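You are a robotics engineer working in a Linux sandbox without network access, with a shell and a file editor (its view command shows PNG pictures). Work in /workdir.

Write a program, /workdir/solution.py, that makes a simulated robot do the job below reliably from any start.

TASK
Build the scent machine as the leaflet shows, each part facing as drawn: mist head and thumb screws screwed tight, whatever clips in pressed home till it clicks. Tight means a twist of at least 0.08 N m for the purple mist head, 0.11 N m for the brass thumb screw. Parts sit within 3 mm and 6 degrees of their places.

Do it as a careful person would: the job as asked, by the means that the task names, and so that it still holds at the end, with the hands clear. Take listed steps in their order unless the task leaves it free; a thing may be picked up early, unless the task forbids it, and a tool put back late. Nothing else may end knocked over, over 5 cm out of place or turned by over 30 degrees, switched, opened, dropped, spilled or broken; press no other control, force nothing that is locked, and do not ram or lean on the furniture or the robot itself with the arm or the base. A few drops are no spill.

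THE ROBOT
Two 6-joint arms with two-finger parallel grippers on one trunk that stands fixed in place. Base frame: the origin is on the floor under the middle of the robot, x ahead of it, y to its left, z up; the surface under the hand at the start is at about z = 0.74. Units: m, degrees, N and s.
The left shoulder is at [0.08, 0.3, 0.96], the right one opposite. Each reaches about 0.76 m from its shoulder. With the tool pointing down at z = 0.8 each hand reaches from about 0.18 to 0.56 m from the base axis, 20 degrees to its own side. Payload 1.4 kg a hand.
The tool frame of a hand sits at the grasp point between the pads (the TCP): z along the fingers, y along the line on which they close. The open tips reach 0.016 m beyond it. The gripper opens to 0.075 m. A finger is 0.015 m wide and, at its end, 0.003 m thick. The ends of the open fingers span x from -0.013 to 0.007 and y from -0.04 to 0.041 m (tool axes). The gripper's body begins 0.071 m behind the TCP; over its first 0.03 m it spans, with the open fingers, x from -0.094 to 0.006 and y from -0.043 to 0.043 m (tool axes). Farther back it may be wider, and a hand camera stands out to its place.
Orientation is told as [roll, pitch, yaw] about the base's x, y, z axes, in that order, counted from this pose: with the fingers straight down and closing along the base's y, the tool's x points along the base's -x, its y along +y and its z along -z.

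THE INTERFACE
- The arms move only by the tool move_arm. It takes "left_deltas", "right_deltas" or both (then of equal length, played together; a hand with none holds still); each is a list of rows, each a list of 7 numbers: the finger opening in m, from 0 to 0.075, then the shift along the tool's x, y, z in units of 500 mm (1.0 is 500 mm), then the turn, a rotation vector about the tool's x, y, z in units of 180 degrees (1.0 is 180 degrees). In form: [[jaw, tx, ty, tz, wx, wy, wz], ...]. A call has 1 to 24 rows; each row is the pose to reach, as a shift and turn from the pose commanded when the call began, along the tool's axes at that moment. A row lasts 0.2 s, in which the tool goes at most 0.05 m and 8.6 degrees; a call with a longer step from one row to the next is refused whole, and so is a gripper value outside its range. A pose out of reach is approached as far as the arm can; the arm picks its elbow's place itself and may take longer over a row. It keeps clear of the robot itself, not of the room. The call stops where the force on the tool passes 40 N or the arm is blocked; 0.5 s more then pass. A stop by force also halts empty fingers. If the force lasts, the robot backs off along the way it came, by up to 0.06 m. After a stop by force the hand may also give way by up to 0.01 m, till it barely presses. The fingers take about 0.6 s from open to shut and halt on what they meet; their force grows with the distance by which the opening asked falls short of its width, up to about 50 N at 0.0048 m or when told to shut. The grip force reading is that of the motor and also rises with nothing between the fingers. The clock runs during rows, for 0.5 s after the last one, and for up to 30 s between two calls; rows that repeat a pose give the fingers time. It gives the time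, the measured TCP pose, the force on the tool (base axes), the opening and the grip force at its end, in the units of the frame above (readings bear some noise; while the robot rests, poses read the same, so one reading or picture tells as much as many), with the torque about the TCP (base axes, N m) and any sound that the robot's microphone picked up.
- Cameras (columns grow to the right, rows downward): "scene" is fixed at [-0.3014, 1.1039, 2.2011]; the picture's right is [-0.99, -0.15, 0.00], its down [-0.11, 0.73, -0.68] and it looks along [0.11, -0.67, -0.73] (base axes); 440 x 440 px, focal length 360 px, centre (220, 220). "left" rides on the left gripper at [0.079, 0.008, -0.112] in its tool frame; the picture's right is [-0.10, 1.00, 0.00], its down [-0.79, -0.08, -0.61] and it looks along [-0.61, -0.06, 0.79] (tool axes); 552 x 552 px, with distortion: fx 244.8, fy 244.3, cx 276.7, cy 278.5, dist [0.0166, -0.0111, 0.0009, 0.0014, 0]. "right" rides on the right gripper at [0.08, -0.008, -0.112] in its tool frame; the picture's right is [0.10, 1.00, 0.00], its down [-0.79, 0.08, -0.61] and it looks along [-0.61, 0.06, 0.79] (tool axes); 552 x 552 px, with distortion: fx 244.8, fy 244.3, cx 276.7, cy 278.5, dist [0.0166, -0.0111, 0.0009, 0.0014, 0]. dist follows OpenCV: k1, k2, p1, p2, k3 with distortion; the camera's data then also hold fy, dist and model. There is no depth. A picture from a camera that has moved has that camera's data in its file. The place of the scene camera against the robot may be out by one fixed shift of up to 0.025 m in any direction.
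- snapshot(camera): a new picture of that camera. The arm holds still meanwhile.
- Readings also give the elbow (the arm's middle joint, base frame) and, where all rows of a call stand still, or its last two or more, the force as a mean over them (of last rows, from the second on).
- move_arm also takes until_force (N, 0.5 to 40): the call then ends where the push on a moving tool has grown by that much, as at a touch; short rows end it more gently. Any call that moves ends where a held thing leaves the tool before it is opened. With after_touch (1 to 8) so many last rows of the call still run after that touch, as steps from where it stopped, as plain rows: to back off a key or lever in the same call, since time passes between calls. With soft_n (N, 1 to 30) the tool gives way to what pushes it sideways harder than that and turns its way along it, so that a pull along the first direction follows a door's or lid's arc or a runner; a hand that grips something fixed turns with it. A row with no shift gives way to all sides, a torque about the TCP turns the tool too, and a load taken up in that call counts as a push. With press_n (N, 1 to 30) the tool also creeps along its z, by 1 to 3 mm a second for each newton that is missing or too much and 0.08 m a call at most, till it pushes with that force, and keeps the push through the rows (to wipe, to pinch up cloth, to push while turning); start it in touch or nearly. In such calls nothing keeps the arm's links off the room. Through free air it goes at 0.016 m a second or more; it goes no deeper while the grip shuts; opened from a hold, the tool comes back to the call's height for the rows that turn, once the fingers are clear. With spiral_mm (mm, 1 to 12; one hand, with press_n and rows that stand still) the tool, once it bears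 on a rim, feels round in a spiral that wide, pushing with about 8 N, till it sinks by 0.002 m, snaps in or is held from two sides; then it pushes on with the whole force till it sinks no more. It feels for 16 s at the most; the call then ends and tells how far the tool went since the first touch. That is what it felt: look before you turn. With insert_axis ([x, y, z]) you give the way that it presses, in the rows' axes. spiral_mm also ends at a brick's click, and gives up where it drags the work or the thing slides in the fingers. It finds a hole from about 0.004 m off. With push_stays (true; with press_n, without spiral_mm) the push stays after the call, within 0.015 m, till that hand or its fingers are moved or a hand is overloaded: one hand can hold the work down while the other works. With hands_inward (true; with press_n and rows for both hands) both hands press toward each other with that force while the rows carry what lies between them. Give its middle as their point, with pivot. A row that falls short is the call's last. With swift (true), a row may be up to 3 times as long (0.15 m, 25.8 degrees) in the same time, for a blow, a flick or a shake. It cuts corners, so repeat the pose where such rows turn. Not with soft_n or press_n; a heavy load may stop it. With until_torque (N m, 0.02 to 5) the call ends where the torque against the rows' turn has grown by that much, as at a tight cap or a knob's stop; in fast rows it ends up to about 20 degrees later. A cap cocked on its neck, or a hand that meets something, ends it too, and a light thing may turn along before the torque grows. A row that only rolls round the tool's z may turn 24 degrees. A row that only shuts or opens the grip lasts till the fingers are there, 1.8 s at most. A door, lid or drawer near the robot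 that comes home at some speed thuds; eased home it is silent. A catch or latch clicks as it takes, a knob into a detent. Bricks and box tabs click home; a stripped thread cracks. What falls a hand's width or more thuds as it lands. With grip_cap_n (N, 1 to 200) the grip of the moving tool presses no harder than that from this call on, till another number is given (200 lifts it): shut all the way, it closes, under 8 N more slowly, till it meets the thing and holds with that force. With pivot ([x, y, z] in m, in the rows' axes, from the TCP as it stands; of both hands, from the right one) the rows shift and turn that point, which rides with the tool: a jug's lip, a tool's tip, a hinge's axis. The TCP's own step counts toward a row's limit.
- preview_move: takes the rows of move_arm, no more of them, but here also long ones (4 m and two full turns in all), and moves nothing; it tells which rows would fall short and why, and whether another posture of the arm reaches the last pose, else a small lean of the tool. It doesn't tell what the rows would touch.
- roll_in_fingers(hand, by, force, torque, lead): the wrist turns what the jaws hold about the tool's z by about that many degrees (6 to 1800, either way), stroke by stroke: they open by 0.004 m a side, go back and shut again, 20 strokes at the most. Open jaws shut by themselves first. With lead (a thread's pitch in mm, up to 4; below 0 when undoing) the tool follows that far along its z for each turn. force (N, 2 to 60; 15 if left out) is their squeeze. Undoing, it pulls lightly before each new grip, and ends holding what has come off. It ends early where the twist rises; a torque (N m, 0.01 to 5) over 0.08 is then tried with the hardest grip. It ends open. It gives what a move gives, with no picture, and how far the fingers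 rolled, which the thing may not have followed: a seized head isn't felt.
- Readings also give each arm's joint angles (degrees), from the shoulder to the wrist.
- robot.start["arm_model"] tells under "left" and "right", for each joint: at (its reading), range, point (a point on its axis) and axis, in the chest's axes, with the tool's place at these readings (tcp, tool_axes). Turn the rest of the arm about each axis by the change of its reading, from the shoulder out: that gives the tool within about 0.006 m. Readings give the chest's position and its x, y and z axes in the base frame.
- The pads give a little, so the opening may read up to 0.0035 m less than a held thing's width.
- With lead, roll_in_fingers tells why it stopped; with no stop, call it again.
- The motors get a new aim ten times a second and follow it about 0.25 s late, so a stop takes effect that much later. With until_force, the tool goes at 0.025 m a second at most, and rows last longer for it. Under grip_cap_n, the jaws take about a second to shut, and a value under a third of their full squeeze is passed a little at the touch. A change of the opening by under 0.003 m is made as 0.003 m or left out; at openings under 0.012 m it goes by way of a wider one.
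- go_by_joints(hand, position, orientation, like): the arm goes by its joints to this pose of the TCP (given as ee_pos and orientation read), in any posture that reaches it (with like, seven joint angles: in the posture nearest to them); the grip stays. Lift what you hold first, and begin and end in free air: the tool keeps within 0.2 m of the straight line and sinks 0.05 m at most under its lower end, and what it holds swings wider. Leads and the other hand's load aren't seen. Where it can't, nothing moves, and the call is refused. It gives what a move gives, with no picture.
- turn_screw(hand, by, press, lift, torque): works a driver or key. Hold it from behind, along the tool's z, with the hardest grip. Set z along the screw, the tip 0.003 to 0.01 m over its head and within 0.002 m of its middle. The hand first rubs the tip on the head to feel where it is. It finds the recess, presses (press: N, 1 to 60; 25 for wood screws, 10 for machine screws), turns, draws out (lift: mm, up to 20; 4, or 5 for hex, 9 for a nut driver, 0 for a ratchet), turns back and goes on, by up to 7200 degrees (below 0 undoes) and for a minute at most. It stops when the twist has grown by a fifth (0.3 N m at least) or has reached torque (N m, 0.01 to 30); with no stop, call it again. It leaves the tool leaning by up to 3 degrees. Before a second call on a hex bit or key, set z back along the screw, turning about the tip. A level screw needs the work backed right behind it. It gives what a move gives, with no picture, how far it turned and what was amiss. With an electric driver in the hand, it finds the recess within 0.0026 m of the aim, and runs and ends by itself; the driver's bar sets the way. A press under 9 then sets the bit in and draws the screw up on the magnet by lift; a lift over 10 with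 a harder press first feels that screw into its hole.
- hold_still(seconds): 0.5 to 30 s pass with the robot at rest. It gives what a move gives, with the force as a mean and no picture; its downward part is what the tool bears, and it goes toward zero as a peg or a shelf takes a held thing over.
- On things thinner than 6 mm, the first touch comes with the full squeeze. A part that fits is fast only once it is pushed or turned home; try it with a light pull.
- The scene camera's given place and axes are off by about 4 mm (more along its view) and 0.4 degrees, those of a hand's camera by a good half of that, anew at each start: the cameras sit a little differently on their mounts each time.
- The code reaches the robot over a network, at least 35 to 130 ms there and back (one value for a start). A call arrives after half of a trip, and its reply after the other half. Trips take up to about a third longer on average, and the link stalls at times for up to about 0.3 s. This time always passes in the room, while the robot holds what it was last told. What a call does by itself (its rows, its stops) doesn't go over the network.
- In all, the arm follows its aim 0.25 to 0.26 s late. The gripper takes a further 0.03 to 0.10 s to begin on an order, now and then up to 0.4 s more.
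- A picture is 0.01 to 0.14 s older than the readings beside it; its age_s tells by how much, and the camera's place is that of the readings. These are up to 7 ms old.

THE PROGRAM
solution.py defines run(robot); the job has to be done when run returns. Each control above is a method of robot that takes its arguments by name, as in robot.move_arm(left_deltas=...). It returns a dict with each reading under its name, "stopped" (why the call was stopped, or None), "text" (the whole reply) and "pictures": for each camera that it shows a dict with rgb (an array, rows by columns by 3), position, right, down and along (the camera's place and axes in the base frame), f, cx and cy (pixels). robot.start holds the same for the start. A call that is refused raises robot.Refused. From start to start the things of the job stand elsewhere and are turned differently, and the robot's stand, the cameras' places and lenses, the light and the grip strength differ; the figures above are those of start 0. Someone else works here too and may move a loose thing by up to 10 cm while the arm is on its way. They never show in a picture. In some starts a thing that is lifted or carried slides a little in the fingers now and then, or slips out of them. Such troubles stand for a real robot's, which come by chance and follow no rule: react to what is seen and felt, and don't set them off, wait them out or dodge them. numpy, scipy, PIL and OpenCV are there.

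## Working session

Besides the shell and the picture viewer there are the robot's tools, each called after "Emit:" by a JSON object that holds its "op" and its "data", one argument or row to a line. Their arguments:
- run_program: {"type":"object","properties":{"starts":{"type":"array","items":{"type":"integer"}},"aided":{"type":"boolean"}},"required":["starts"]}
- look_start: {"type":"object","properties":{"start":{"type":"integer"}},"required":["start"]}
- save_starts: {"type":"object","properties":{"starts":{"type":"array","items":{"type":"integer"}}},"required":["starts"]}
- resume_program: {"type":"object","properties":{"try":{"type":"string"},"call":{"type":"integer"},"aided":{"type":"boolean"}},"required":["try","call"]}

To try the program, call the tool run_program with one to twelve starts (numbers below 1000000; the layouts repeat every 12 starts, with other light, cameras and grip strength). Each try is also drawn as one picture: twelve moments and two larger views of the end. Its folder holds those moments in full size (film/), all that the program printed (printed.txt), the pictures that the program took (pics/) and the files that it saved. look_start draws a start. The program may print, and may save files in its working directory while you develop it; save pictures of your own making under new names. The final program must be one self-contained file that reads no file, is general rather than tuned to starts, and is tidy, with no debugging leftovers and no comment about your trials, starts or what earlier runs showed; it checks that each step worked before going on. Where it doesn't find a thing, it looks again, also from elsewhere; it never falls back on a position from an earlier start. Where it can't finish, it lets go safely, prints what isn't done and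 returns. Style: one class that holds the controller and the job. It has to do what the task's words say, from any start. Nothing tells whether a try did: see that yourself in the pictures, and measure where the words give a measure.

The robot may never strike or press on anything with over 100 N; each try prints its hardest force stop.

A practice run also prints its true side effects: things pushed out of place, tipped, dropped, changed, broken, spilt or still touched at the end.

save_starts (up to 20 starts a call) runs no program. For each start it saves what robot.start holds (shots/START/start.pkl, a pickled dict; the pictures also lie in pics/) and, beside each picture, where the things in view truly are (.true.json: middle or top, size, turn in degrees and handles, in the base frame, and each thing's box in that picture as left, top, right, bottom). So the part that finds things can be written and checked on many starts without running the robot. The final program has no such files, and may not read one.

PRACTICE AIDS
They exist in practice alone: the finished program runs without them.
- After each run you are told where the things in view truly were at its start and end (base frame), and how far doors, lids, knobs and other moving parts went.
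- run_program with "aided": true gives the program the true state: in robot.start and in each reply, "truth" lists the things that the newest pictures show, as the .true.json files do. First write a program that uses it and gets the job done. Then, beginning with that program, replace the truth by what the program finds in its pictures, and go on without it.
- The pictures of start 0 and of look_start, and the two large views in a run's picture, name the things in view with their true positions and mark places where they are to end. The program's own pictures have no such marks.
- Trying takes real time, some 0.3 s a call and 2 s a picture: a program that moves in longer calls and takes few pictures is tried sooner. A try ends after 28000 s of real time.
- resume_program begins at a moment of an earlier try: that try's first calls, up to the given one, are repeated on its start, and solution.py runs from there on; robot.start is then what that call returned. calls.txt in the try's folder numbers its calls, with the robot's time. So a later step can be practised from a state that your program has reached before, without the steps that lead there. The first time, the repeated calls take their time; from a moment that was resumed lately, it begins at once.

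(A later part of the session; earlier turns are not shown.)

```bash
cd /workdir; cat src/c_vision.py src/d_search.py
```

```text
# ---------------------------------------------------------------- seeing

EDGE_NOISE = 0.6  # pixels, for one of many neighbouring edge samples


def project(view, points):
    """Pixels and depths of points in a view."""
    local = (points - view.T[:3, 3]) @ view.T[:3, :3]
    depth = np.maximum(local[..., 2], 1.0)
    return local[..., :2] / depth[..., None] * view.focal + view.centre, depth


def pixel_index(image, pixels):
    rows, columns = image.shape
    return (np.clip(pixels[..., 1] + 0.5, 0, rows - 1).astype("i4") * columns
            + np.clip(pixels[..., 0] + 0.5, 0, columns - 1).astype("i4"))


def pick_pixels(image, pixels):
    """The values of an image at the nearest pixels, taken from its border beyond it."""
    return image.take(pixel_index(image, pixels))


def in_sight(view, points, things):
    """Which points are inside the picture and hidden neither by the gripper nor by these things."""
    clear = pick_pixels(view.free, project(view, points)[0]) > 0
    eye = view.T[:3, 3]
    for thing in (*things, *view.screens):
        i = np.flatnonzero(clear)
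        rays, middle = points[i] - eye, thing.T[:3, 3] - eye
        distance = norm(rays, axis=1)
        rays /= distance[:, None]
        near = middle @ middle - (rays @ middle) ** 2 < thing.shape.radius ** 2
        if near.any():
            run = cast(thing.shape, apply(inv(thing.T), eye[None])[0], rays[near] @ thing.T[:3, :3])[0]
            clear[i[near]] = run > distance[near] - 3
    return clear


def visible_edges(view, shape, T, others):
    """The edge samples of a solid that a view shows, and which way is outward at its outline."""
    eye = apply(inv(T), view.T[None, :3, 3])[0]
    rays = shape.points - eye
    facing = np.einsum("ijk,ik->ij", shape.normals, rays) < 0
    i = np.flatnonzero((facing[:, 0] != facing[:, 1]) | facing[:, 0] & shape.sharp)
    i = i[in_sight(view, apply(T, shape.points[i]), others)]
    i = i[cast(shape, eye, unit(rays[i]))[0] > norm(rays[i], axis=1) - 1]
    return i, facing[i, 0] != facing[i, 1]


def match_edges(view, pixels, normals, reach):
    """How far along its normal each sample finds an edge in the picture, and how clear that is."""
    steps = np.arange(-reach - 1, reach + 1.1, 0.5)
    across = normals[:, None, ::-1] * [0.8, -0.8]
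    lines = pixels[:, None] + steps[:, None] * normals[:, None]
    profile = sum(cv2.remap(view.image, (lines + k * across).astype("f4"), None, cv2.INTER_CUBIC) / 192
                  for k in (-1, 0, 1))
    change = norm(profile[:, 2:] - profile[:, :-2], axis=2)
    peaks = (change[:, 1:-1] >= change[:, :-2]) & (change[:, 1:-1] > change[:, 2:])
    merit = peaks * np.sqrt(change[:, 1:-1]) * np.exp(-(steps[2:-2] / reach) ** 2)
    best = merit.argmax(1)
    a, b, c = (change[np.arange(len(best)), best + k] for k in range(3))
    offset = steps[best + 2] + 0.25 * (a - c) / np.minimum(a - 2 * b + c, -1e-6)
    return offset, (merit.max(1) > 0) * np.clip((b - 4) / 12, 0, 1)


def edge_terms(view, shape, T, samples, pivot, reach, shift=0.0):
    """For edge samples: how a nudge about the pivot moves them in the picture, and where they should be."""
    i, outline = samples
    points, R = apply(T, shape.points[i]), T[:3, :3]
    pixels, depth = project(view, points)
    rays = points - view.T[:3, 3]
    sideways = unit(np.cross(rays, shape.tangents[i] @ R.T))
    sideways *= np.where((sideways * (shape.normals[i].sum(1) @ R.T)).sum(1) < 0, -1, 1)[:, None]
    flat = (sideways @ view.T[:3, :3])[:, :2]
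    rate = sideways * (view.focal[0] / depth / (norm(flat, axis=1) + 1e-6))[:, None]
    offset, clarity = match_edges(view, pixels + shift, unit(flat), reach)
    size = shape.lengths[i] * view.focal[0] / depth * norm(np.cross(unit(rays), shape.tangents[i] @ R.T), axis=1)
    rates = np.c_[rate, np.radians(np.cross(points - pivot, rate)), outline, unit(flat)]
    return rates, offset, clarity, np.minimum(size / 2, 1)


def fit_edges(pairs, T, cov, reaches=(3, 2, 2, 1.5, 1.5), prior=None, slack=0.01):
    """Moves the pose T till the edges fixed to it match the pictures.

    pairs holds (view, solid, its pose in T, things that may hide it). The pose is drawn toward
    prior (T if none) with the covariance cov. One more unknown takes up the blur that makes
    outlines seem wider or narrower, and each pair may slide in its picture by about slack pixels.
    Gives the pose, its covariance, the share of the edges that were found, and their number.
    """
    prior, slides = T if prior is None else prior, np.zeros((len(pairs), 2))
    stiffness = np.diag(np.r_[np.zeros(6), 1 / 0.2 ** 2, np.full(slides.size, 1 / slack ** 2)])
    stiffness[:6, :6] = inv(cov)
    result = SimpleNamespace(T=T, cov=cov, support=0.0, count=0.0, information=np.zeros((6, 6)))
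    for k, reach in enumerate(reaches):
        if k % 3 == 0:
            seen = [visible_edges(view, shape, T @ place, others) for view, shape, place, others in pairs]
        terms = []
        for n, (view, shape, place, _) in enumerate(pairs):
            if len(seen[n][0]):
                rates, *rest = edge_terms(view, shape, T @ place, seen[n], T[:3, 3], reach, slides[n])
                terms.append([np.c_[rates[:, :7], np.kron(np.eye(len(pairs))[n], rates[:, 7:])], *rest])
        if not terms:
            return result
        J, offset, clarity, size = map(np.concatenate, zip(*terms))
        pull, step = stiffness @ np.r_[step_between(T, prior), 0, -slides.ravel()], np.zeros(len(stiffness))
        for scale in (reach / 2, reach / 3, reach / 4):
            weight = clarity * size / (1 + ((offset - J @ step) / scale) ** 2) / EDGE_NOISE ** 2
            H = J.T @ (J * weight[:, None]) + stiffness
            step = np.linalg.solve(H, J.T @ (weight * offset) + pull)
        T, slides = nudged(T, step[:6]), slides + step[7:].reshape(-1, 2)
    found = np.sqrt(clarity) * (np.abs(offset - J @ step) < 0.8)
    result.T, result.cov, result.count = T, inv(H)[:6, :6], size.sum()
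    result.support = (found * size).sum() / (size.sum() + 5)
    result.information = inv(result.cov) - stiffness[:6, :6]
    return result


TABLE_COLOUR = np.array([112.0, 138.0, 117.0])
# Each colour after white balance on the table: hue (None: neutral), its tolerance, ranges of saturation and value.
COLOURS = {
    None: (0, 0, 2, 2, 9, 9),
    "table": (131, 40, 0.11, 0.34, 0.2, 0.9),
    "grey": (None, 0, -1, 0.27, 0.15, 0.8),
    "white": (None, 0, -1, 0.2, 0.52, 9),
    "black": (None, 0, -1, 0.4, 0.001, 0.27),
    "blue": (222, 18, 0.5, 2, 0.15, 9),
    "red": (356, 11, 0.5, 2, 0.2, 9),
    "green": (138, 22, 0.42, 2, 0.12, 9),
    "gold": (70, 35, 0.4, 2, 0.2, 9),
    "yellow": (53, 6, 0.55, 2, 0.35, 9),
    "brass": (43, 9, 0.55, 2, 0.2, 9),
    "orange": (21, 9, 0.72, 2, 0.42, 9),
    "brown": (20, 12, 0.35, 2, 0.2, 0.55),
    "wood": (30, 14, 0.3, 9, 0.2, 9),
    "purple": (275, 20, 0.4, 2, 0.15, 9),
}
COLOUR_INDEX = {name: k for k, name in enumerate(COLOURS)}
CONFUSED = {"brass": ["brass", "yellow", "gold"], "brown": ["brown", "orange", "wood"]}
SURE, LIKELY = 1.0, 0.6  # merits of a fit
INNER, OUTER = 64, 48  # template points within and just around an outline


@lru_cache
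def colour_table():
    """How well each RGB value, cut to 6 bits a channel, fits each colour."""
    rgb = (np.indices((64, 64, 64)).reshape(3, -1, 1).transpose(1, 2, 0) + 0.5) / 64
    h, s, v = cv2.cvtColor(rgb.astype("f4"), cv2.COLOR_RGB2HSV)[:, 0].T

    def ramp(x):
        return np.clip(x + 0.5, 0, 1)

    red, green, blue = rgb[:, 0].T
    neutral = ramp((0.1 - (green - (red + blue) / 2) / np.maximum(v, 0.3)) / 0.06)
    fits = []
    for name, (hue, wide, s0, s1, v0, v1) in COLOURS.items():
        soft = 0.9 if name in ("white", "black") else 0.35
        fits.append((neutral if hue is None else ramp((wide - np.abs((h - hue + 180) % 360 - 180)) / (wide / 2 + 1)))
                    * ramp((s - s0) / (0.04 + 0.2 * abs(s0))) * ramp((s1 - s) / (0.04 + 0.2 * s1))
                    * ramp(np.log(v / v0) / soft) * ramp(np.log(v1 / v) / soft))
    return np.stack(fits, 1).astype("f4")


def table_gain(rgb):
    """The channel gains that give the table its usual colour, or None where too little of it shows."""
    pixels = cv2.blur(rgb[:330], (5, 5))[::4, ::4].reshape(-1, 3) + 1.0
    tint = np.log(pixels[:, ::2] / pixels[:, 1:2]) - np.log(TABLE_COLOUR[::2] / TABLE_COLOUR[1])
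    fits = (np.abs(tint.mean(1)) < 0.1) & (np.abs(tint).max(1) < 0.22) & (pixels[:, 1] > 70)
    if fits.sum() < 1200:
        return None
    fits &= norm(tint - np.median(tint[fits], 0), axis=1) < 0.07
    return TABLE_COLOUR / np.median(pixels[fits], 0) if fits.sum() > 600 else None


def make_view(picture, gain, T):
    """An undistorted, white-balanced picture with the pose of its camera."""
    K = np.array([[picture["f"], 0, picture["cx"]], [0, picture["fy"], picture["cy"]], [0, 0, 1]])
    size = picture["rgb"].shape[1], int(0.635 * len(picture["rgb"]))  # the gripper's body fills the rest
    lens = cv2.initUndistortRectifyMap(K, np.array(picture["dist"]), None, K, size, cv2.CV_32FC2)[0]
    image = cv2.remap((picture["rgb"] * gain).astype("f4"), lens, None, cv2.INTER_CUBIC)
    image = cv2.GaussianBlur(image, (0, 0), 0.5)
    bits = np.clip(cv2.GaussianBlur(image, (0, 0), 0.5) / 4, 0, 63).astype("i4")
    free = np.zeros(size[::-1], "u1")
    free[6:-6, 6:-6] = 1
    return SimpleNamespace(image=(64 * image).astype("i2"), codes=bits[..., 0] << 12 | bits[..., 1] << 6 | bits[..., 2],
                           free=free, T=T, focal=K[[0, 1], [0, 1]], centre=K[:2, 2], screens=())


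def outline_mask(view, pieces, T, margin):
    """The pixels that some pieces cover, widened by a margin."""
    mask = np.zeros_like(view.free)
    for piece in pieces:
        corners = piece.corners.reshape(-1, 3)
        pixels, depth = project(view, apply(T, corners))
        if depth.min() < 15 < depth.max():
            pixels, depth = project(view, apply(T, np.linspace(corners[:, None], corners, 20).reshape(-1, 3)))
        if depth.max() > 15:
            cv2.fillConvexPoly(mask, cv2.convexHull(np.round(pixels[depth > 15]).astype("i4")), 1)
    return cv2.dilate(mask, np.ones((2 * margin + 1,) * 2))


def without(view, things, colours=COLOURS):
    """A copy of a view in which the pieces of these things that have these colours are blotted out."""
    free = view.free.copy()
    for thing in things:
        free[outline_mask(view, [p for p in thing.shape.pieces if p.colour in colours], thing.T, 2) > 0] = 0
    return SimpleNamespace(**dict(vars(view), free=free))


@lru_cache
def directions(count=160):
    """Unit vectors spread evenly over the sphere."""
    z, a = 1 - (2 * np.arange(count) + 1) / count, np.arange(count) * np.pi * (3 - 5 ** 0.5)
    return np.c_[np.sqrt(1 - z * z) * np.cos(a), np.sqrt(1 - z * z) * np.sin(a), z]


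def templates(shape):
    """For each viewing direction: points within the solid's outline and just around it, with their colours."""
    if shape.templates is None:
        colours = np.array([COLOUR_INDEX[p.colour] for p in shape.pieces])
        pitch, points, labels = 0.7 + shape.radius / 45, [], []
        for d in directions():
            axes = np.linalg.svd(d[None])[2][1:]
            flat = shape.corners @ axes.T
            a, b = np.meshgrid(*(np.arange(lo - 3 * pitch, hi + 3 * pitch, pitch)
                                 for lo, hi in zip(flat.min(0), flat.max(0))))
            origins = np.c_[a.ravel(), b.ravel()] @ axes + d * shape.radius
            run, piece = cast(shape, origins, -d + 0 * origins)
            hit = np.isfinite(run)
            gap, (row, column) = distance_transform_edt(~hit.reshape(a.shape), return_indices=True)
            nearest = (row * a.shape[1] + column).ravel()
            usable = colours[piece[nearest]] > 0
            usable |= ~usable.any()
            sets = np.flatnonzero(hit & usable), np.flatnonzero(~hit & (gap.ravel() < 2.9) & (usable | ~hit))
            k = np.concatenate([s[np.linspace(0, len(s) - 1, n).astype(int)] for s, n in zip(sets, (INNER, OUTER))])
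            points.append(origins[k] - d * run[nearest[k], None])
            labels.append(colours[piece[nearest[k]]])
        shape.templates = np.array(points), np.array(labels)
    return shape.templates


def main_colour(shape):
    return next(piece.colour for piece in shape.pieces if piece.colour not in (None, "grey"))


def colour_middle(shape):
    points, labels = templates(shape)
    return points[:, :INNER][labels[:, :INNER] == COLOUR_INDEX[main_colour(shape)]].mean(0)


def likeness(views, shape, T, others=None):
    """How well a solid at each pose explains the colours: 1 if they fill its outline and end there."""
    points, labels = templates(shape)
    total, weights = 0.0, 0.05
    for view in views:
        toward = np.einsum("nij,ni->nj", T[:, :3, :3], view.T[:3, 3] - T[:, :3, 3])
        k = (toward @ directions().T).argmax(1)
        world = apply(T, points[k])
        flat = pixel_index(view.free, project(view, world)[0])
        clear = view.free.take(flat)
        if others is not None:
            clear = in_sight(view, world.reshape(-1, 3), others).reshape(flat.shape)
        fits = colour_table().take(view.codes.take(flat) * len(COLOURS) + labels[k]) * clear
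        inner, outer = clear[:, :INNER].sum(1), clear[:, INNER:].sum(1)
        weight = inner / INNER * 200 / np.maximum(norm(toward, axis=1), 150)
        total += weight * (fits[:, :INNER].sum(1) / (inner + 2) - fits[:, INNER:].sum(1) / (outer + 2))
        weights += weight
    return total / weights


def climb(score, T, cov, rng, rounds=8, tries=40):
    """Improves each pose by random trials that narrow from round to round; gives poses and scores."""
    for scale in np.geomspace(1, 0.2, rounds):
        steps = rng.multivariate_normal(np.zeros(6), cov * scale ** 2, (len(T), tries))
        steps[:, 0] = 0
        scores = score(nudged(T[:, None], steps).reshape(-1, 4, 4)).reshape(len(T), tries)
        best = np.take_along_axis(steps, np.argsort(-scores)[:, :4, None], 1)
        T = nudged(T, np.average(best, 1, [4, 2, 1, 1]))
    return T, score(T)


def holes_side(views, T):
    """The turn about its length that brings the bridge's model at T to have its holes where the views show them."""
    turns, scores = about("x", [0, 90, 180, 270]), []
    spots = np.array([(x + dx, dy, -7) for x in (-17, 17, -7, 7) for dx in (-1.5, 1.5) for dy in (-1.5, 1.5)])
    for face in T @ turns:
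        dark, weights = 0.2 + 0.05 * face[2, 2], 1.0
        for view in views:
            pixels = project(view, apply(face, spots))[0]
            facing = -face[:3, 2] @ unit(view.T[:3, 3] - face[:3, 3])
            if facing > 0.25 and pick_pixels(view.free, pixels).all():
                ends, middle = pick_pixels(view.image[..., 0], pixels).reshape(2, -1).mean(1)
                dark, weights = dark + 20 * facing * (1 - ends / middle), weights + 20 * facing
        scores.append(dark / weights)
    return turns[np.argmax(scores)]


def neck_side(views, T):
    """The turn about its body that brings the bottle's model at T to have its neck where the views show it."""
    body, neck, _ = SHAPES["bottle"].pieces
    turns = at(z=-5) @ np.r_[about("x", [0, 90, 180, 270]), about("y", [90, 270])] @ at(z=5)
    points, scores = apply(T @ turns, skin([neck], 3)), 0.06 * (T @ turns)[:, 2, 2]
    for view in views:
        pixels = project(view, points)[0]
        beside = pick_pixels(view.free > outline_mask(view, [body], T, 1), pixels)
        scores += (beside * (colour_table()[pick_pixels(view.codes, pixels), COLOUR_INDEX["brown"]] - 0.5)).mean(1)
    return turns[scores.argmax()]


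def right_way_up(kind, views, T):
    """A part's pose, put right by its small features where its outline fits in several ways."""
    side = {"bridge": holes_side, "bottle": neck_side}.get(kind)
    return T @ side(views, T) if side else T


def signs_of(kind, view):
    """How much each pixel suggests a part: by its colour or, as the nozzle mirrors all around it, by a dark hole."""
    colour = main_colour(SHAPES[kind])
    fits = colour_table()[view.codes, COLOUR_INDEX[colour]]
    signs = cv2.blur(fits, (3, 3))
    if colour in ("white", "black"):
        signs -= cv2.medianBlur((255 * fits).astype("u1"), 61) / 255
    if kind == "nozzle":
        grey, lines = view.image.min(2).astype("f4") / 64, (np.ones((1, 13)), np.ones((13, 1)), np.eye(9), np.eye(9)[::-1])
        filled = np.min([cv2.morphologyEx(grey, cv2.MORPH_CLOSE, line.astype("u1")) for line in lines], 0)
        signs = 0.25 * signs + cv2.dilate(np.clip((filled - grey) / 50, 0, 1), np.ones((5, 5)))
    return signs


def calibrate(errors, sightings, mounts):
    """Fits the arms' errors and the landmarks' places to all sightings of landmarks; gives the errors."""
    marks = list({id(s.thing): s.thing for s in sightings}.values())
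    usual = np.r_[[2.0] * 6, [0.5] * 3, 4, 4, 6, [0.8] * 3, [0.15] * 3]
    stacks = []
    for k, hand in enumerate(SIDE):
        own = [s for s in sightings if s.hand == hand]
        if own:
            stacks.append((k, hand, np.array([s.q for s in own]), np.array([mounts[hand] @ s.seen for s in own]),
                           [[m is s.thing for m in marks].index(True) for s in own],
                           np.array([np.linalg.cholesky(inv(s.cov)).T for s in own])))

    def places(x):
        return at(*x[36:].reshape(-1, 3).T[:2]) @ about("z", x[38::3])

    def misfit(x):
        parts = [x[:36] / np.tile(usual, 2)]
        for k, hand, q, seen, index, weight in stacks:
            off = step_between(places(x)[index], true_pose(hand, x[18 * k:18 * k + 18], q) @ seen)
            off = np.einsum("nij,nj->ni", weight, off)
            parts.append((off / (1 + (off ** 2).sum(1, keepdims=True) / robust) ** 0.25).ravel())
        return np.concatenate(parts)

    robust = 25.0
    start = [[m.T[0, 3], m.T[1, 3], np.degrees(np.arctan2(m.T[1, 0], m.T[0, 0]))] for m in marks]
    x = least_squares(misfit, np.r_[errors["left"], errors["right"], np.ravel(start)], max_nfev=20).x
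    for mark, T in zip(marks, places(x)):
        mark.T = T
    return {"left": x[:18], "right": x[18:36]}
```

```bash
cd /workdir; cat src/m_class.py src/n_see.py src/p_survey.py
```

```text
# ---------------------------------------------------------------- the controller and the job


# Poses for a first look, as x, y (to the hand's own side), z, yaw and pitch.
OVERVIEW = [(370, 470, 220, 10, 20), (470, 380, 200, 75, 10), (545, 320, 190, 0, 25), (380, 290, 235, 0, 15),
            (450, 280, 200, -75, 10), (500, 90, 200, -15, 22), (370, 120, 215, -25, 12), (420, 110, 170, -70, 30)]
WHOLE_TABLE = [(x, y) for x in (375, 505, 635) for y in np.arange(-585, 600, 130)]
HEADROOM = 55  # kept free on the way, for parts that lie where they are not expected


def hand_pose(hand, x, y, z, yaw, pitch):
    return at(x, SIDE[hand] * y, z) @ about("z", SIDE[hand] * yaw) @ about("y", -pitch) @ DOWN


def parking_pose(hand):
    return hand_pose(hand, 220, 430, 260, 20, 0)


def thing_of(kind):
    """T is a thing's pose, if known, and place its pose on the chassis once it is in."""
    return SimpleNamespace(kind=kind, shape=SHAPES[kind], T=None, place=None, tries=0)


class Trouble(Exception):
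    """A step did not work out."""


class ScentMachineBuilder:
    """Finds the parts with the hand cameras and puts the machine together."""

    def __init__(self, robot):
        self.robot, self.reading = robot, robot.start
        self.rng = np.random.default_rng(0)
        self.errors = {hand: np.zeros(18) for hand in SIDE}
        self.drift = {hand: np.eye(4) for hand in SIDE}  # what the last picture showed beyond the errors
        self.sag = {hand: np.zeros(6) for hand in SIDE}  # how far the joints give under a heavy load
        self.gain = {hand: np.ones(3) for hand in SIDE}
        self.aim = {hand: self.read_pose(hand) for hand in SIDE}  # the pose last commanded
        self.jaw = {hand: JAW_OPEN for hand in SIDE}
        self.mount = {}
        for hand in SIDE:
            picture = robot.start["pictures"][hand]
            camera = at(*(1000 * np.array(picture["position"]) - [0, 0, TABLE_HEIGHT]))
            axes = np.array([picture["right"], picture["down"], picture["along"]])
            camera[:3, :3] = Rotation.from_matrix(axes.T).as_matrix()
            self.mount[hand] = inv(self.aim[hand]) @ camera
        self.held, self.parked, self.together = dict.fromkeys(SIDE), dict.fromkeys(SIDE, False), False
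        self.large = {kind: thing_of(kind) for kind in ("chassis", "cover", "fittings tray", "parts tray", "leaflet")}
        self.parts = [thing_of(step.kind) for step in STEPS if step.kind != "cover"]
        self.chassis, self.cover = self.large["chassis"], self.large["cover"]
        self.chassis.place, self.stand = np.eye(4), np.eye(4)
        self.marks = []  # the things by which the cameras find their places
        self.table, self.last_room, self.machine_known, self.clicks = None, (None, None), True, 0

    # ------------------------------------------------------------ readings

    def read_pose(self, hand):
        T = at(*(1000 * np.array(self.reading[hand + "_ee_pos"]) - [0, 0, TABLE_HEIGHT]))
        T[:3, :3] = Rotation.from_euler("xyz", self.reading[hand + "_orientation"], degrees=True).as_matrix()
        return T @ DOWN

    def joints(self, hand):
        return inverse(hand, self.read_pose(hand))[0]

    def tool(self, hand):
        return self.drift[hand] @ true_pose(hand, self.errors[hand], self.joints(hand))

    def opening(self, hand):
        return 1000 * self.reading[hand + "_gripper_width"]

    # ------------------------------------------------------------ looking

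    def others(self, *left_out):
        """All things whose place is known, but for these."""
        return [t for t in (*self.large.values(), *self.parts) if t.T is not None and all(t is not u for u in left_out)]

    def snap(self, hand):
        picture = self.robot.snapshot(camera=hand)["pictures"][hand]
        gain = table_gain(picture["rgb"])
        if gain is not None:
            self.gain[hand] = gain
        view = make_view(picture, self.gain[hand], self.tool(hand) @ self.mount[hand])
        view.hand, view.q, view.jaw = hand, self.joints(hand), self.opening(hand)
        for holder, part in self.held.items():
            if part:
                part.T = self.tool(holder) @ part.grip
                if holder != hand:
                    view.screens = [SimpleNamespace(shape=solid(finger_pieces(part.width), 20), T=self.tool(holder))]
        return view

    def mask_fingers(self, view):
        view.free &= 1 - outline_mask(view, finger_pieces(view.jaw), view.T @ inv(self.mount[view.hand]), 2)

    def fit_mount(self, hand, views):
        """Finds how the camera truly sits on the hand, from the outline of the open fingers."""
        for view in views:
            view.T = self.mount[hand]
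        pairs = [(view, solid(finger_pieces(view.jaw, 4)), np.eye(4), []) for view in views]
        for _, shape, _, _ in pairs:
            shape.sharp[:] = False
        fits = [fit_edges(pairs, at(*start), spread(2, 0.25), (6, 4, 3, 2, 1.5, 1.5), np.eye(4))
                for start in ((0, 0, 0), (2, 2, 0), (2, -2, 0), (-2, 2, 0), (-2, -2, 0))]
        best = max(fits, key=lambda fit: fit.support)
        self.mount[hand] = inv(best.T) @ self.mount[hand]
        self.note("mount", hand, best.support, step_between(np.eye(4), best.T))  #DBG

    def place_cameras(self, views):
        for view in views:
            view.T = true_pose(view.hand, self.errors[view.hand], view.q) @ self.mount[view.hand]

    def sight(self, thing, view, T, doubt):
        """Fits a large thing, believed within about doubt mm of T, in a single view."""
        starts, reaches = [T], (3, 2, 2, 1.5)
        if doubt > 3:
            cov = spread([0.7, 0.7, 0.35], [0.06, 0.06, 0.14]) * doubt ** 2
            tried, scores = climb(partial(likeness, [view], thing.shape), np.array([T] * 4), cov, self.rng, 6)
            starts = tried[np.argsort(-scores)[:2]] if doubt > 10 else [T, tried[scores.argmax()]]
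            reaches = (9, 7, 5, 4, 3, 2, 1.5)
        pairs = [(view, thing.shape, np.eye(4), self.others(thing))]
        fit = max((fit_edges(pairs, start, spread(doubt, doubt / 5), reaches, T) for start in starts),
                  key=lambda f: f.support)
        cov = 2 * inv(fit.information + 1e-4 * np.eye(6)) + carried(spread(0.7, 0.12), view.T, T[:3, 3])
        return SimpleNamespace(thing=thing, hand=view.hand, q=view.q, T=fit.T, seen=inv(view.T) @ fit.T, cov=cov,
                               support=fit.support, count=fit.count)

    def showing(self, thing, T, views):
        """The views that show much of a thing at T, the best first."""
        points = apply(T, thing.shape.points[::7])
        share = [in_sight(v, points, self.others(thing)).mean() for v in views]
        merit = [s / norm(v.T[:3, 3] - T[:3, 3]) for s, v in zip(share, views)]
        return [views[k] for k in np.argsort(merit)[::-1] if share[k] > 0.3]

    def find_large(self, thing, views, doubt):
        """Searches the table for the chassis, the cover, the leaflet or a tray; tells whether it was found."""
        x, y, yaw = (a.ravel() for a in np.mgrid[320:760:25, -540:541:25, -180:180 if thing.kind == "chassis" else 0:15])
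        T = at(x + 350 * (thing.kind == "leaflet"), y, TRAY_FLOOR * (thing.kind == "cover")) @ about("z", yaw)
        rest = [without(view, self.others(thing)) for view in views]
        scores, starts = likeness(rest[::2], thing.shape, T), []
        for _ in range(3):
            starts.append(T[scores.argmax()])
            scores[apart(T, starts[-1])[0] < 120] = -1
        score = partial(likeness, rest, thing.shape)
        starts, scores = climb(score, np.array(starts), spread([14, 14, 0], [0, 0, 7]), self.rng, 6)
        if thing.kind == "leaflet":
            thing.T = starts[scores.argmax()] if scores.max() > 0.25 else None
            return thing.T is not None
        turns = about("z", np.arange(0, 360, 90 if "tray" in thing.kind else 180))
        best, thing.T = 0.0, None

        def try_out(poses, doubt):
            nonlocal best
            shown = self.showing(thing, poses[0], views)[:4]
            for T in poses:
                fits = [self.sight(thing, view, T, doubt) for view in shown]
                merits = [fit.count * max(fit.support - 0.45, 0) for fit in fits]
                self.note("large", thing.kind, T[:2, 3], np.array([f.support for f in fits]), sum(merits))  #DBG
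                if sum(merits) > best:
                    best, thing.T = sum(merits), levelled(fits[np.argmax(merits)].T, T[2, 3])

        for start in starts[scores > 0.7 * scores.max()]:
            try_out(start @ turns, doubt)
        if thing.kind == "parts tray" and self.cover.T is not None:
            try_out([levelled(self.cover.T @ COVER_TO_TRAY, 0)], doubt)
        if thing.T is not None:
            try_out(thing.T @ turns, doubt / 2)
        return thing.T is not None

    def calibrate_arms(self, views):
        """Finds the large things, and from them how far the arms' readings are off."""
        def take(marks, doubt):
            found = [self.sight(t, view, t.T, doubt) for t in marks for view in self.showing(t, t.T, views)]
            self.note("sight", np.array([s.support for s in found]))  #DBG
            return [s for s in found if s.support > max(0.5, 0.72 * max(s.support for s in found))]

        sightings = []
        for thing in self.large.values():
            doubt = 7 if sightings else 20
            if self.find_large(thing, views, doubt) and thing.kind in LANDMARKS:
                sightings += take([thing], doubt)
                if sightings:
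                    self.errors = calibrate(self.errors, sightings, self.mount)
                    self.place_cameras(views)
        self.marks = [thing for thing in self.others() if thing.kind in LANDMARKS]
        sightings = take(self.marks, 2)
        if sightings:
            self.errors = calibrate(self.errors, sightings, self.mount)
            self.place_cameras(views)
        for view in views:
            self.anchor(view)

    def ground(self, *left_out):
        """What loose parts may rest on."""
        relief = relief_of(t for t in self.others(*left_out) if t.kind != "leaflet")
        return SimpleNamespace(relief=relief, wide=widened(relief, 2), narrow=widened(relief, -2))

    def find_table(self, views):
        """Outlines the table top."""
        points = np.stack(np.broadcast_arrays(*np.mgrid[200:900:10, -780:781:10], 0), -1)
        votes, weights = 0.0, 0.4
        for view in views:
            pixels = project(view, points)[0]
            weight = pick_pixels(view.free, pixels)
            votes += weight * colour_table()[pick_pixels(view.codes, pixels), COLOUR_INDEX["table"]]
            weights += weight
        top = cv2.morphologyEx((votes / weights > 0.5).astype("u1"), cv2.MORPH_OPEN, np.ones((3, 3)))
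        corners = np.concatenate([points[top > 0]] + [apply(t.T, t.shape.corners) for t in self.marks])
        self.table = np.zeros(MAP_SIZE, "u1")
        cv2.fillConvexPoly(self.table, cv2.convexHull((corners[:, :2] - MAP_CORNER)[:, ::-1].astype("i4")), 1)

    def seeing(self, point, views, part, count=5):
        """The nearest views that have a point in sight."""
        others = self.others(part)
        around = point + np.array([(0, 0, 4), (12, 0, 4), (-12, 0, 4), (0, 12, 4), (0, -12, 4)])
        views = sorted(views, key=lambda view: norm(view.T[:3, 3] - point))
        return list(islice((view for view in views if in_sight(view, around, others).mean() > 0.5), count))

    def judge(self, part, views, T, cov, prior=None):
        """Fits a part's edges, starting at T, and rates the result by edges and colours together."""
        others = [t for t in self.others(part) if apart(t.T, T)[0] < t.shape.radius + 150]
        pairs = [(view, part.shape, np.eye(4), others) for view in views]
        fit = fit_edges(pairs, T, cov, prior=prior, slack=0.2 if views[0].T is views[-1].T else 0.8)
        fit.likeness = likeness(views, part.shape, fit.T[None], others)[0]
        fit.merit = fit.support + min(0.6 * fit.likeness, 0.6 * fit.support + 0.1)
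        return fit

    def refit(self, part, views, T, cov):
        """The best of several fits of a part that is believed at T with this covariance."""
        def surprise(poses):
            off = step_between(T, poses)
            return 0.006 * (off @ inv(cov) * off).sum(-1)

        coloured = climb(lambda poses: likeness(views, part.shape, poses) - surprise(poses),
                         np.array([T] * 3), cov, self.rng, 6)[0]
        drawn = nudged(T, self.rng.multivariate_normal(np.zeros(6), cov, 6))
        fits = [self.judge(part, views, start, cov, T) for start in (T, *coloured, *drawn)]
        return max(fits, key=lambda fit: fit.merit - surprise(fit.T))

    def fit_about(self, part, views, point, ground):
        """The resting pose in which a part best explains what the views show around a point of its colour."""
        def score(T):
            return likeness(views, part.shape, T) - 0.03 * unrest(ground, part.kind, T)

        def best_of(turns, count, cov, rounds):
            turns = np.repeat(turns, 1 + 150 // len(turns), 0)
            within = self.rng.normal(size=(len(turns), 3)) * (1 + 0.3 * np.abs(part.shape.corners).max(0))
            T = at(*point) @ turns @ at(*(within - colour_middle(part.shape)).T)
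            for _ in range(2):
                T = at(*np.outer(-ray / ray[2], np.clip(gap_over(ground.narrow, apply(T, hull)), -25, 25))) @ T
            return climb(score, T[np.argsort(-score(T))[:count]], cov, self.rng, rounds, 20)

        ray = unit(np.sum([unit(view.T[:3, 3] - point) for view in views], 0) + [0, 0, 0.3])
        hull, yaws, far = hull_points(part.kind), about("z", np.arange(0, 360, 10)), 1 + part.shape.radius / 8
        square = [best_of(yaws @ turn, 3, spread([far, far, 1], [0, 0, 10]), 5) for turn in RESTING[part.kind]]
        top = max(scores.max() for _, scores in square)
        if top < 0.06:
            return None
        turns = nudged(np.eye(4), np.c_[np.zeros((400, 3)), Rotation.random(400, self.rng).as_rotvec(True)])
        T, scores = best_of(turns, 5, spread([4, 4, 3], 14), 4)
        T = np.r_[T, [poses[scores.argmax()] for poses, scores in square]]
        T, scores = climb(score, T, spread(2, 8), self.rng, 5, 24)
        starts = [(poses[scores.argmax()], spread([3, 3, 1.5], [1, 1, 8]), 0.07 if k else 0.1)
                  for k, (poses, scores) in enumerate(square) if scores.max() > 0.7 * top]
        starts += [(T[k], spread([3, 3, 2], 8), 0.0) for k in np.argsort(-scores)[:3]]
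        fits = [self.judge(part, views, T, cov) for T, cov, _ in starts]
        for fit in fits:
            fit.merit -= 0.03 * unrest(ground, part.kind, fit.T)
        return fits[np.argmax([fit.merit + bonus for fit, (_, _, bonus) in zip(fits, starts)])]

    def search(self, parts, views):
        """Searches the views for parts whose place is not known, the most striking colours first."""
        grid = np.stack(np.mgrid[260:820:4, -700:700:4], -1)
        ground = self.ground()
        heights = height(ground.narrow, grid)[..., None] + np.array([7.0, 18, 31, 43])
        points = np.stack(np.broadcast_arrays(grid[..., :1], grid[..., 1:], heights), -1).astype("f4")
        inside = height(widened(self.table, 6), grid)[..., None]
        boards = [t for t in self.others() if t.kind == "leaflet"]
        views = [without(view, boards) for view in views]
        spots = []
        for view in views:
            pixels, depth = project(view, points)
            spots.append((pixel_index(view.free, pixels), (1e5 / np.maximum(depth, 200) ** 2).astype("f2")))
        for kind in sorted({part.kind for part in parts}, key=list(SHAPES).index):
            wanted, colour = [part for part in parts if part.kind == kind], main_colour(SHAPES[kind])
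            rest = [without(view, self.others(), CONFUSED.get(colour, [colour])) for view in views]
            votes, weights = 0.0, 1.0
            for view, (k, weight) in zip(rest, spots):
                weight = weight * view.free.take(k)
                votes, weights = votes + weight * signs_of(kind, view).take(k), weights + weight
            blur = 0.3 if kind == "nozzle" else min(SHAPES[kind].radius / 20, 1.5)
            votes = cv2.GaussianBlur((votes / weights).astype("f4"), (0, 0), blur) * inside
            found, ground = [], self.ground()
            for _ in range(len(wanted) + 5):
                k = np.unravel_index(votes.argmax(), votes.shape)
                if votes[k] < 0.04 or sum(fit.merit > SURE for fit in found) >= len(wanted):
                    break
                point, shown = points[k].astype(float), self.seeing(points[k], rest, wanted[0])
                self.note("vote", votes[k])  #DBG
                votes[norm(grid - point[:2], axis=-1) < 18] = 0
                fit = self.fit_about(wanted[0], shown, point, ground) if shown else None
                self.note("spot", kind, point, len(shown), fit and (fit.T[:3, 3], round(fit.support, 2), round(fit.likeness, 2)))  #DBG
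                if fit and fit.merit > LIKELY and all(apart(fit.T, other.T)[0] > 10 for other in found):
                    fit.T = right_way_up(kind, shown, fit.T)
                    found.append(fit)
                    near = norm(grid - fit.T[:2, 3], axis=-1) < 70
                    near[near] = (depth_in(SHAPES[kind], apply(inv(fit.T), points[near])) > -8).any(-1)
                    votes[near] = 0
                    if len(wanted) > 1:
                        rest = [without(view, [SimpleNamespace(shape=SHAPES[kind], T=fit.T)]) for view in rest]
            for part, fit in zip(wanted, sorted(found, key=lambda fit: -fit.merit)):
                part.T, part.merit = fit.T, fit.merit
                part.fit = fit  #DBG

    def anchor(self, view):
        """Corrects a view's pose by the things that stand still; gives the correction."""
        tool = view.T @ inv(self.mount[view.hand])
        pairs = [(view, t.shape, inv(tool) @ t.T, self.others(t)) for t in self.marks]
        fit = fit_edges(pairs, tool, spread(1.2, 0.25), (4, 3, 2, 1.5))
        correction = tool @ inv(fit.T) if fit.support > 0.45 and fit.count > 80 else np.eye(4)
        view.T = correction @ view.T
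        self.note("anchor", view.hand, fit.support, fit.count, step_between(tool, correction @ tool))  #DBG
        return correction

    def note(self, *words):  #DBG
        pass  #DBG
    def picture(self, *words):  #DBG
        pass  #DBG
    def save(self, *words):  #DBG
        pass  #DBG
    def true(self, *words):  #DBG
        pass  #DBG


    # ------------------------------------------------------------ finding things

    def overview(self, lift):
        """Pictures of the whole table from well above it."""
        views = []
        for hand in SIDE:
            for x, y, z, yaw, pitch in OVERVIEW:
                self.travel(hand, hand_pose(hand, x, y, z + lift, yaw, pitch), JAW_OPEN)
                views.append(self.snap(hand))
        return views

    def sweep(self, spots, earlier=()):
        """Close views of many spots on the table, from other sides than the earlier ones."""
        views = []
        for side in sorted(SIDE, key=self.parked.get):
            for x, y in sorted((s for s in spots if (s[1] > 0) == (side == "left")), key=lambda s: (abs(s[1]), s[0])):
                point = np.array([x, y, 0.0])
                point[2] = 10 + height(self.room()[1], point)
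                if height(self.table, point) and point[2] < 130:
                    near = [view for view in (*earlier, *views) if norm(view.point - point) < 200]
                    for view in self.look_at(point, near, 175):
                        view.point = point
                        views.append(view)
        return views

    def take_stock(self):
        """Finds the large things, calibrates the arms on them and finds the parts."""
        for hand in SIDE:
            self.parked[hand] = self.go_to(hand, parking_pose(hand))
        views = self.overview(0)
        for hand in SIDE:
            self.fit_mount(hand, [view for view in views if view.hand == hand][::2])
        for lift in (25, -15, None):
            self.place_cameras(views)
            for view in views:
                self.mask_fingers(view)
            self.calibrate_arms(views)
            if len(self.marks) == len(LANDMARKS) and self.cover.T is not None or lift is None:
                break
            views += self.overview(lift)
        if self.chassis.T is None or self.cover.T is None:
            raise Trouble("the chassis or the cover is not to be seen")
        self.find_table(views)
        close = self.sweep(WHOLE_TABLE)
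        self.marks = [thing for thing in self.marks if thing is not self.chassis]
        self.search(self.parts, views + close)
        self.views = views + close  #DBG
        self.save("stock")  #DBG
        for part in self.parts:
            if part.T is not None and part.merit < SURE:
                close += self.examine(part)
        for spots in ([], np.add(WHOLE_TABLE, (-30, 65))):
            missing = [part for part in self.parts if part.T is None]
            if missing:
                close += self.sweep(spots, close)
                self.search(missing, views + close)

    def examine(self, part):
        """Takes close views of a part from several sides and gives them; forgets its pose if it is not there."""
        views, point = [], apply(part.T, colour_middle(part.shape)[None])[0]
        for _ in range(4 if part.kind == "bridge" else 2):
            for view in self.look_at(point, views, 150, part):
                view.point = point
                views.append(view)
        if not views:
            return views
        colour, ground = main_colour(part.shape), self.ground(part)
        rest = [without(view, self.others(part), CONFUSED.get(colour, [colour])) for view in views]
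        fits = [self.refit(part, views, part.T, spread([3, 3, 1.5], 4)), self.fit_about(part, rest, point, ground)]
        self.note("examine", part.kind, [(round(f.merit, 2), round(f.support, 2), step_between(part.T, f.T)) for f in fits if f])  #DBG
        fit = fits[1] if fits[1] and fits[1].merit > fits[0].merit - 0.04 else fits[0]
        fit.T = right_way_up(part.kind, [without(view, self.others(part)) for view in views] if colour == "brown" else views, fit.T)
        for view in views: self.picture(view, part, fit.T, "examine")  #DBG
        part.T, part.merit = fit.T if fit.merit > LIKELY else None, fit.merit
        return views

    def locate(self, part):
        """Makes sure where a loose part is, searching ever farther afield if it is not where it was."""
        rounds, views = [WHOLE_TABLE, np.add(WHOLE_TABLE, (-30, 65))], []
        if part.T is not None:
            ring = apply(about("z", np.arange(0, 360, 60)), np.array([[100.0, 0, 0]]))[:, 0]
            rounds = [[], (part.T[:3, 3] + ring)[:, :2]] + rounds
            views += self.examine(part)
        for spots in rounds:
            if part.T is not None:
                return
            views += self.sweep(spots, views)
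            for _ in range(3):
                self.search([part], views)
                if part.T is None:
                    break
                views += self.examine(part)
                if part.T is not None:
                    return
        raise Trouble("the %s is not to be found" % part.kind)

    def move_machine(self, T):
        """Notes where the chassis is, with all that is in it."""
        for thing in (self.chassis, self.cover, *self.parts):
            if thing.place is not None:
                thing.T = None if T is None else T @ thing.place

    def base(self):
        """What shows best where the machine is."""
        return self.chassis if self.cover.place is None else self.cover

    def locate_large(self, thing):
        """Makes sure where the chassis or the cover is, and searches the table for it if it has been moved."""
        last, views = thing.T, []
        for _ in range(2):
            views += self.look_at(last[:3, 3] + [0, 0, 0.7 * thing.shape.corners[:, 2].max()], views, 230, thing)
        seen = max((self.sight(thing, view, last, 7) for view in views), key=lambda s: s.support, default=None)
        self.note("large", thing.kind, seen and (seen.support, step_between(last, seen.T)))  #DBG
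        if seen and seen.support > 0.55:
            thing.T = seen.T
        else:
            views += self.overview(20)
            for view in views:
                self.mask_fingers(view)
            if thing.place is not None:
                self.move_machine(None)
            if not self.find_large(thing, views, 10):
                thing.T = last
        if thing.place is not None:
            self.move_machine(levelled(thing.T @ inv(thing.place), 0))
        self.machine_known |= thing is self.base()

    def register(self, hand, doubt=1.0):
        """A view from where the hand is, by which the machine's place is set as this arm finds it."""
        view, base = self.view_from(hand), self.base()
        for doubt in (doubt, 6, 12):
            seen = self.sight(base, view, base.T, doubt)
            self.note("register", doubt, seen.support, seen.count, step_between(base.T, seen.T))  #DBG
            if seen.support > 0.55:
                break
        else:
            self.picture(view, base, seen.T, "lost")  #DBG
            self.machine_known = False
            raise Trouble("the machine is not where it was")
        level = levelled(seen.T, base.T[2, 3])
        self.drift[hand], view.T = (level @ inv(seen.T) @ T for T in (self.drift[hand], view.T))
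        self.move_machine(level @ inv(base.place))
        return view
```

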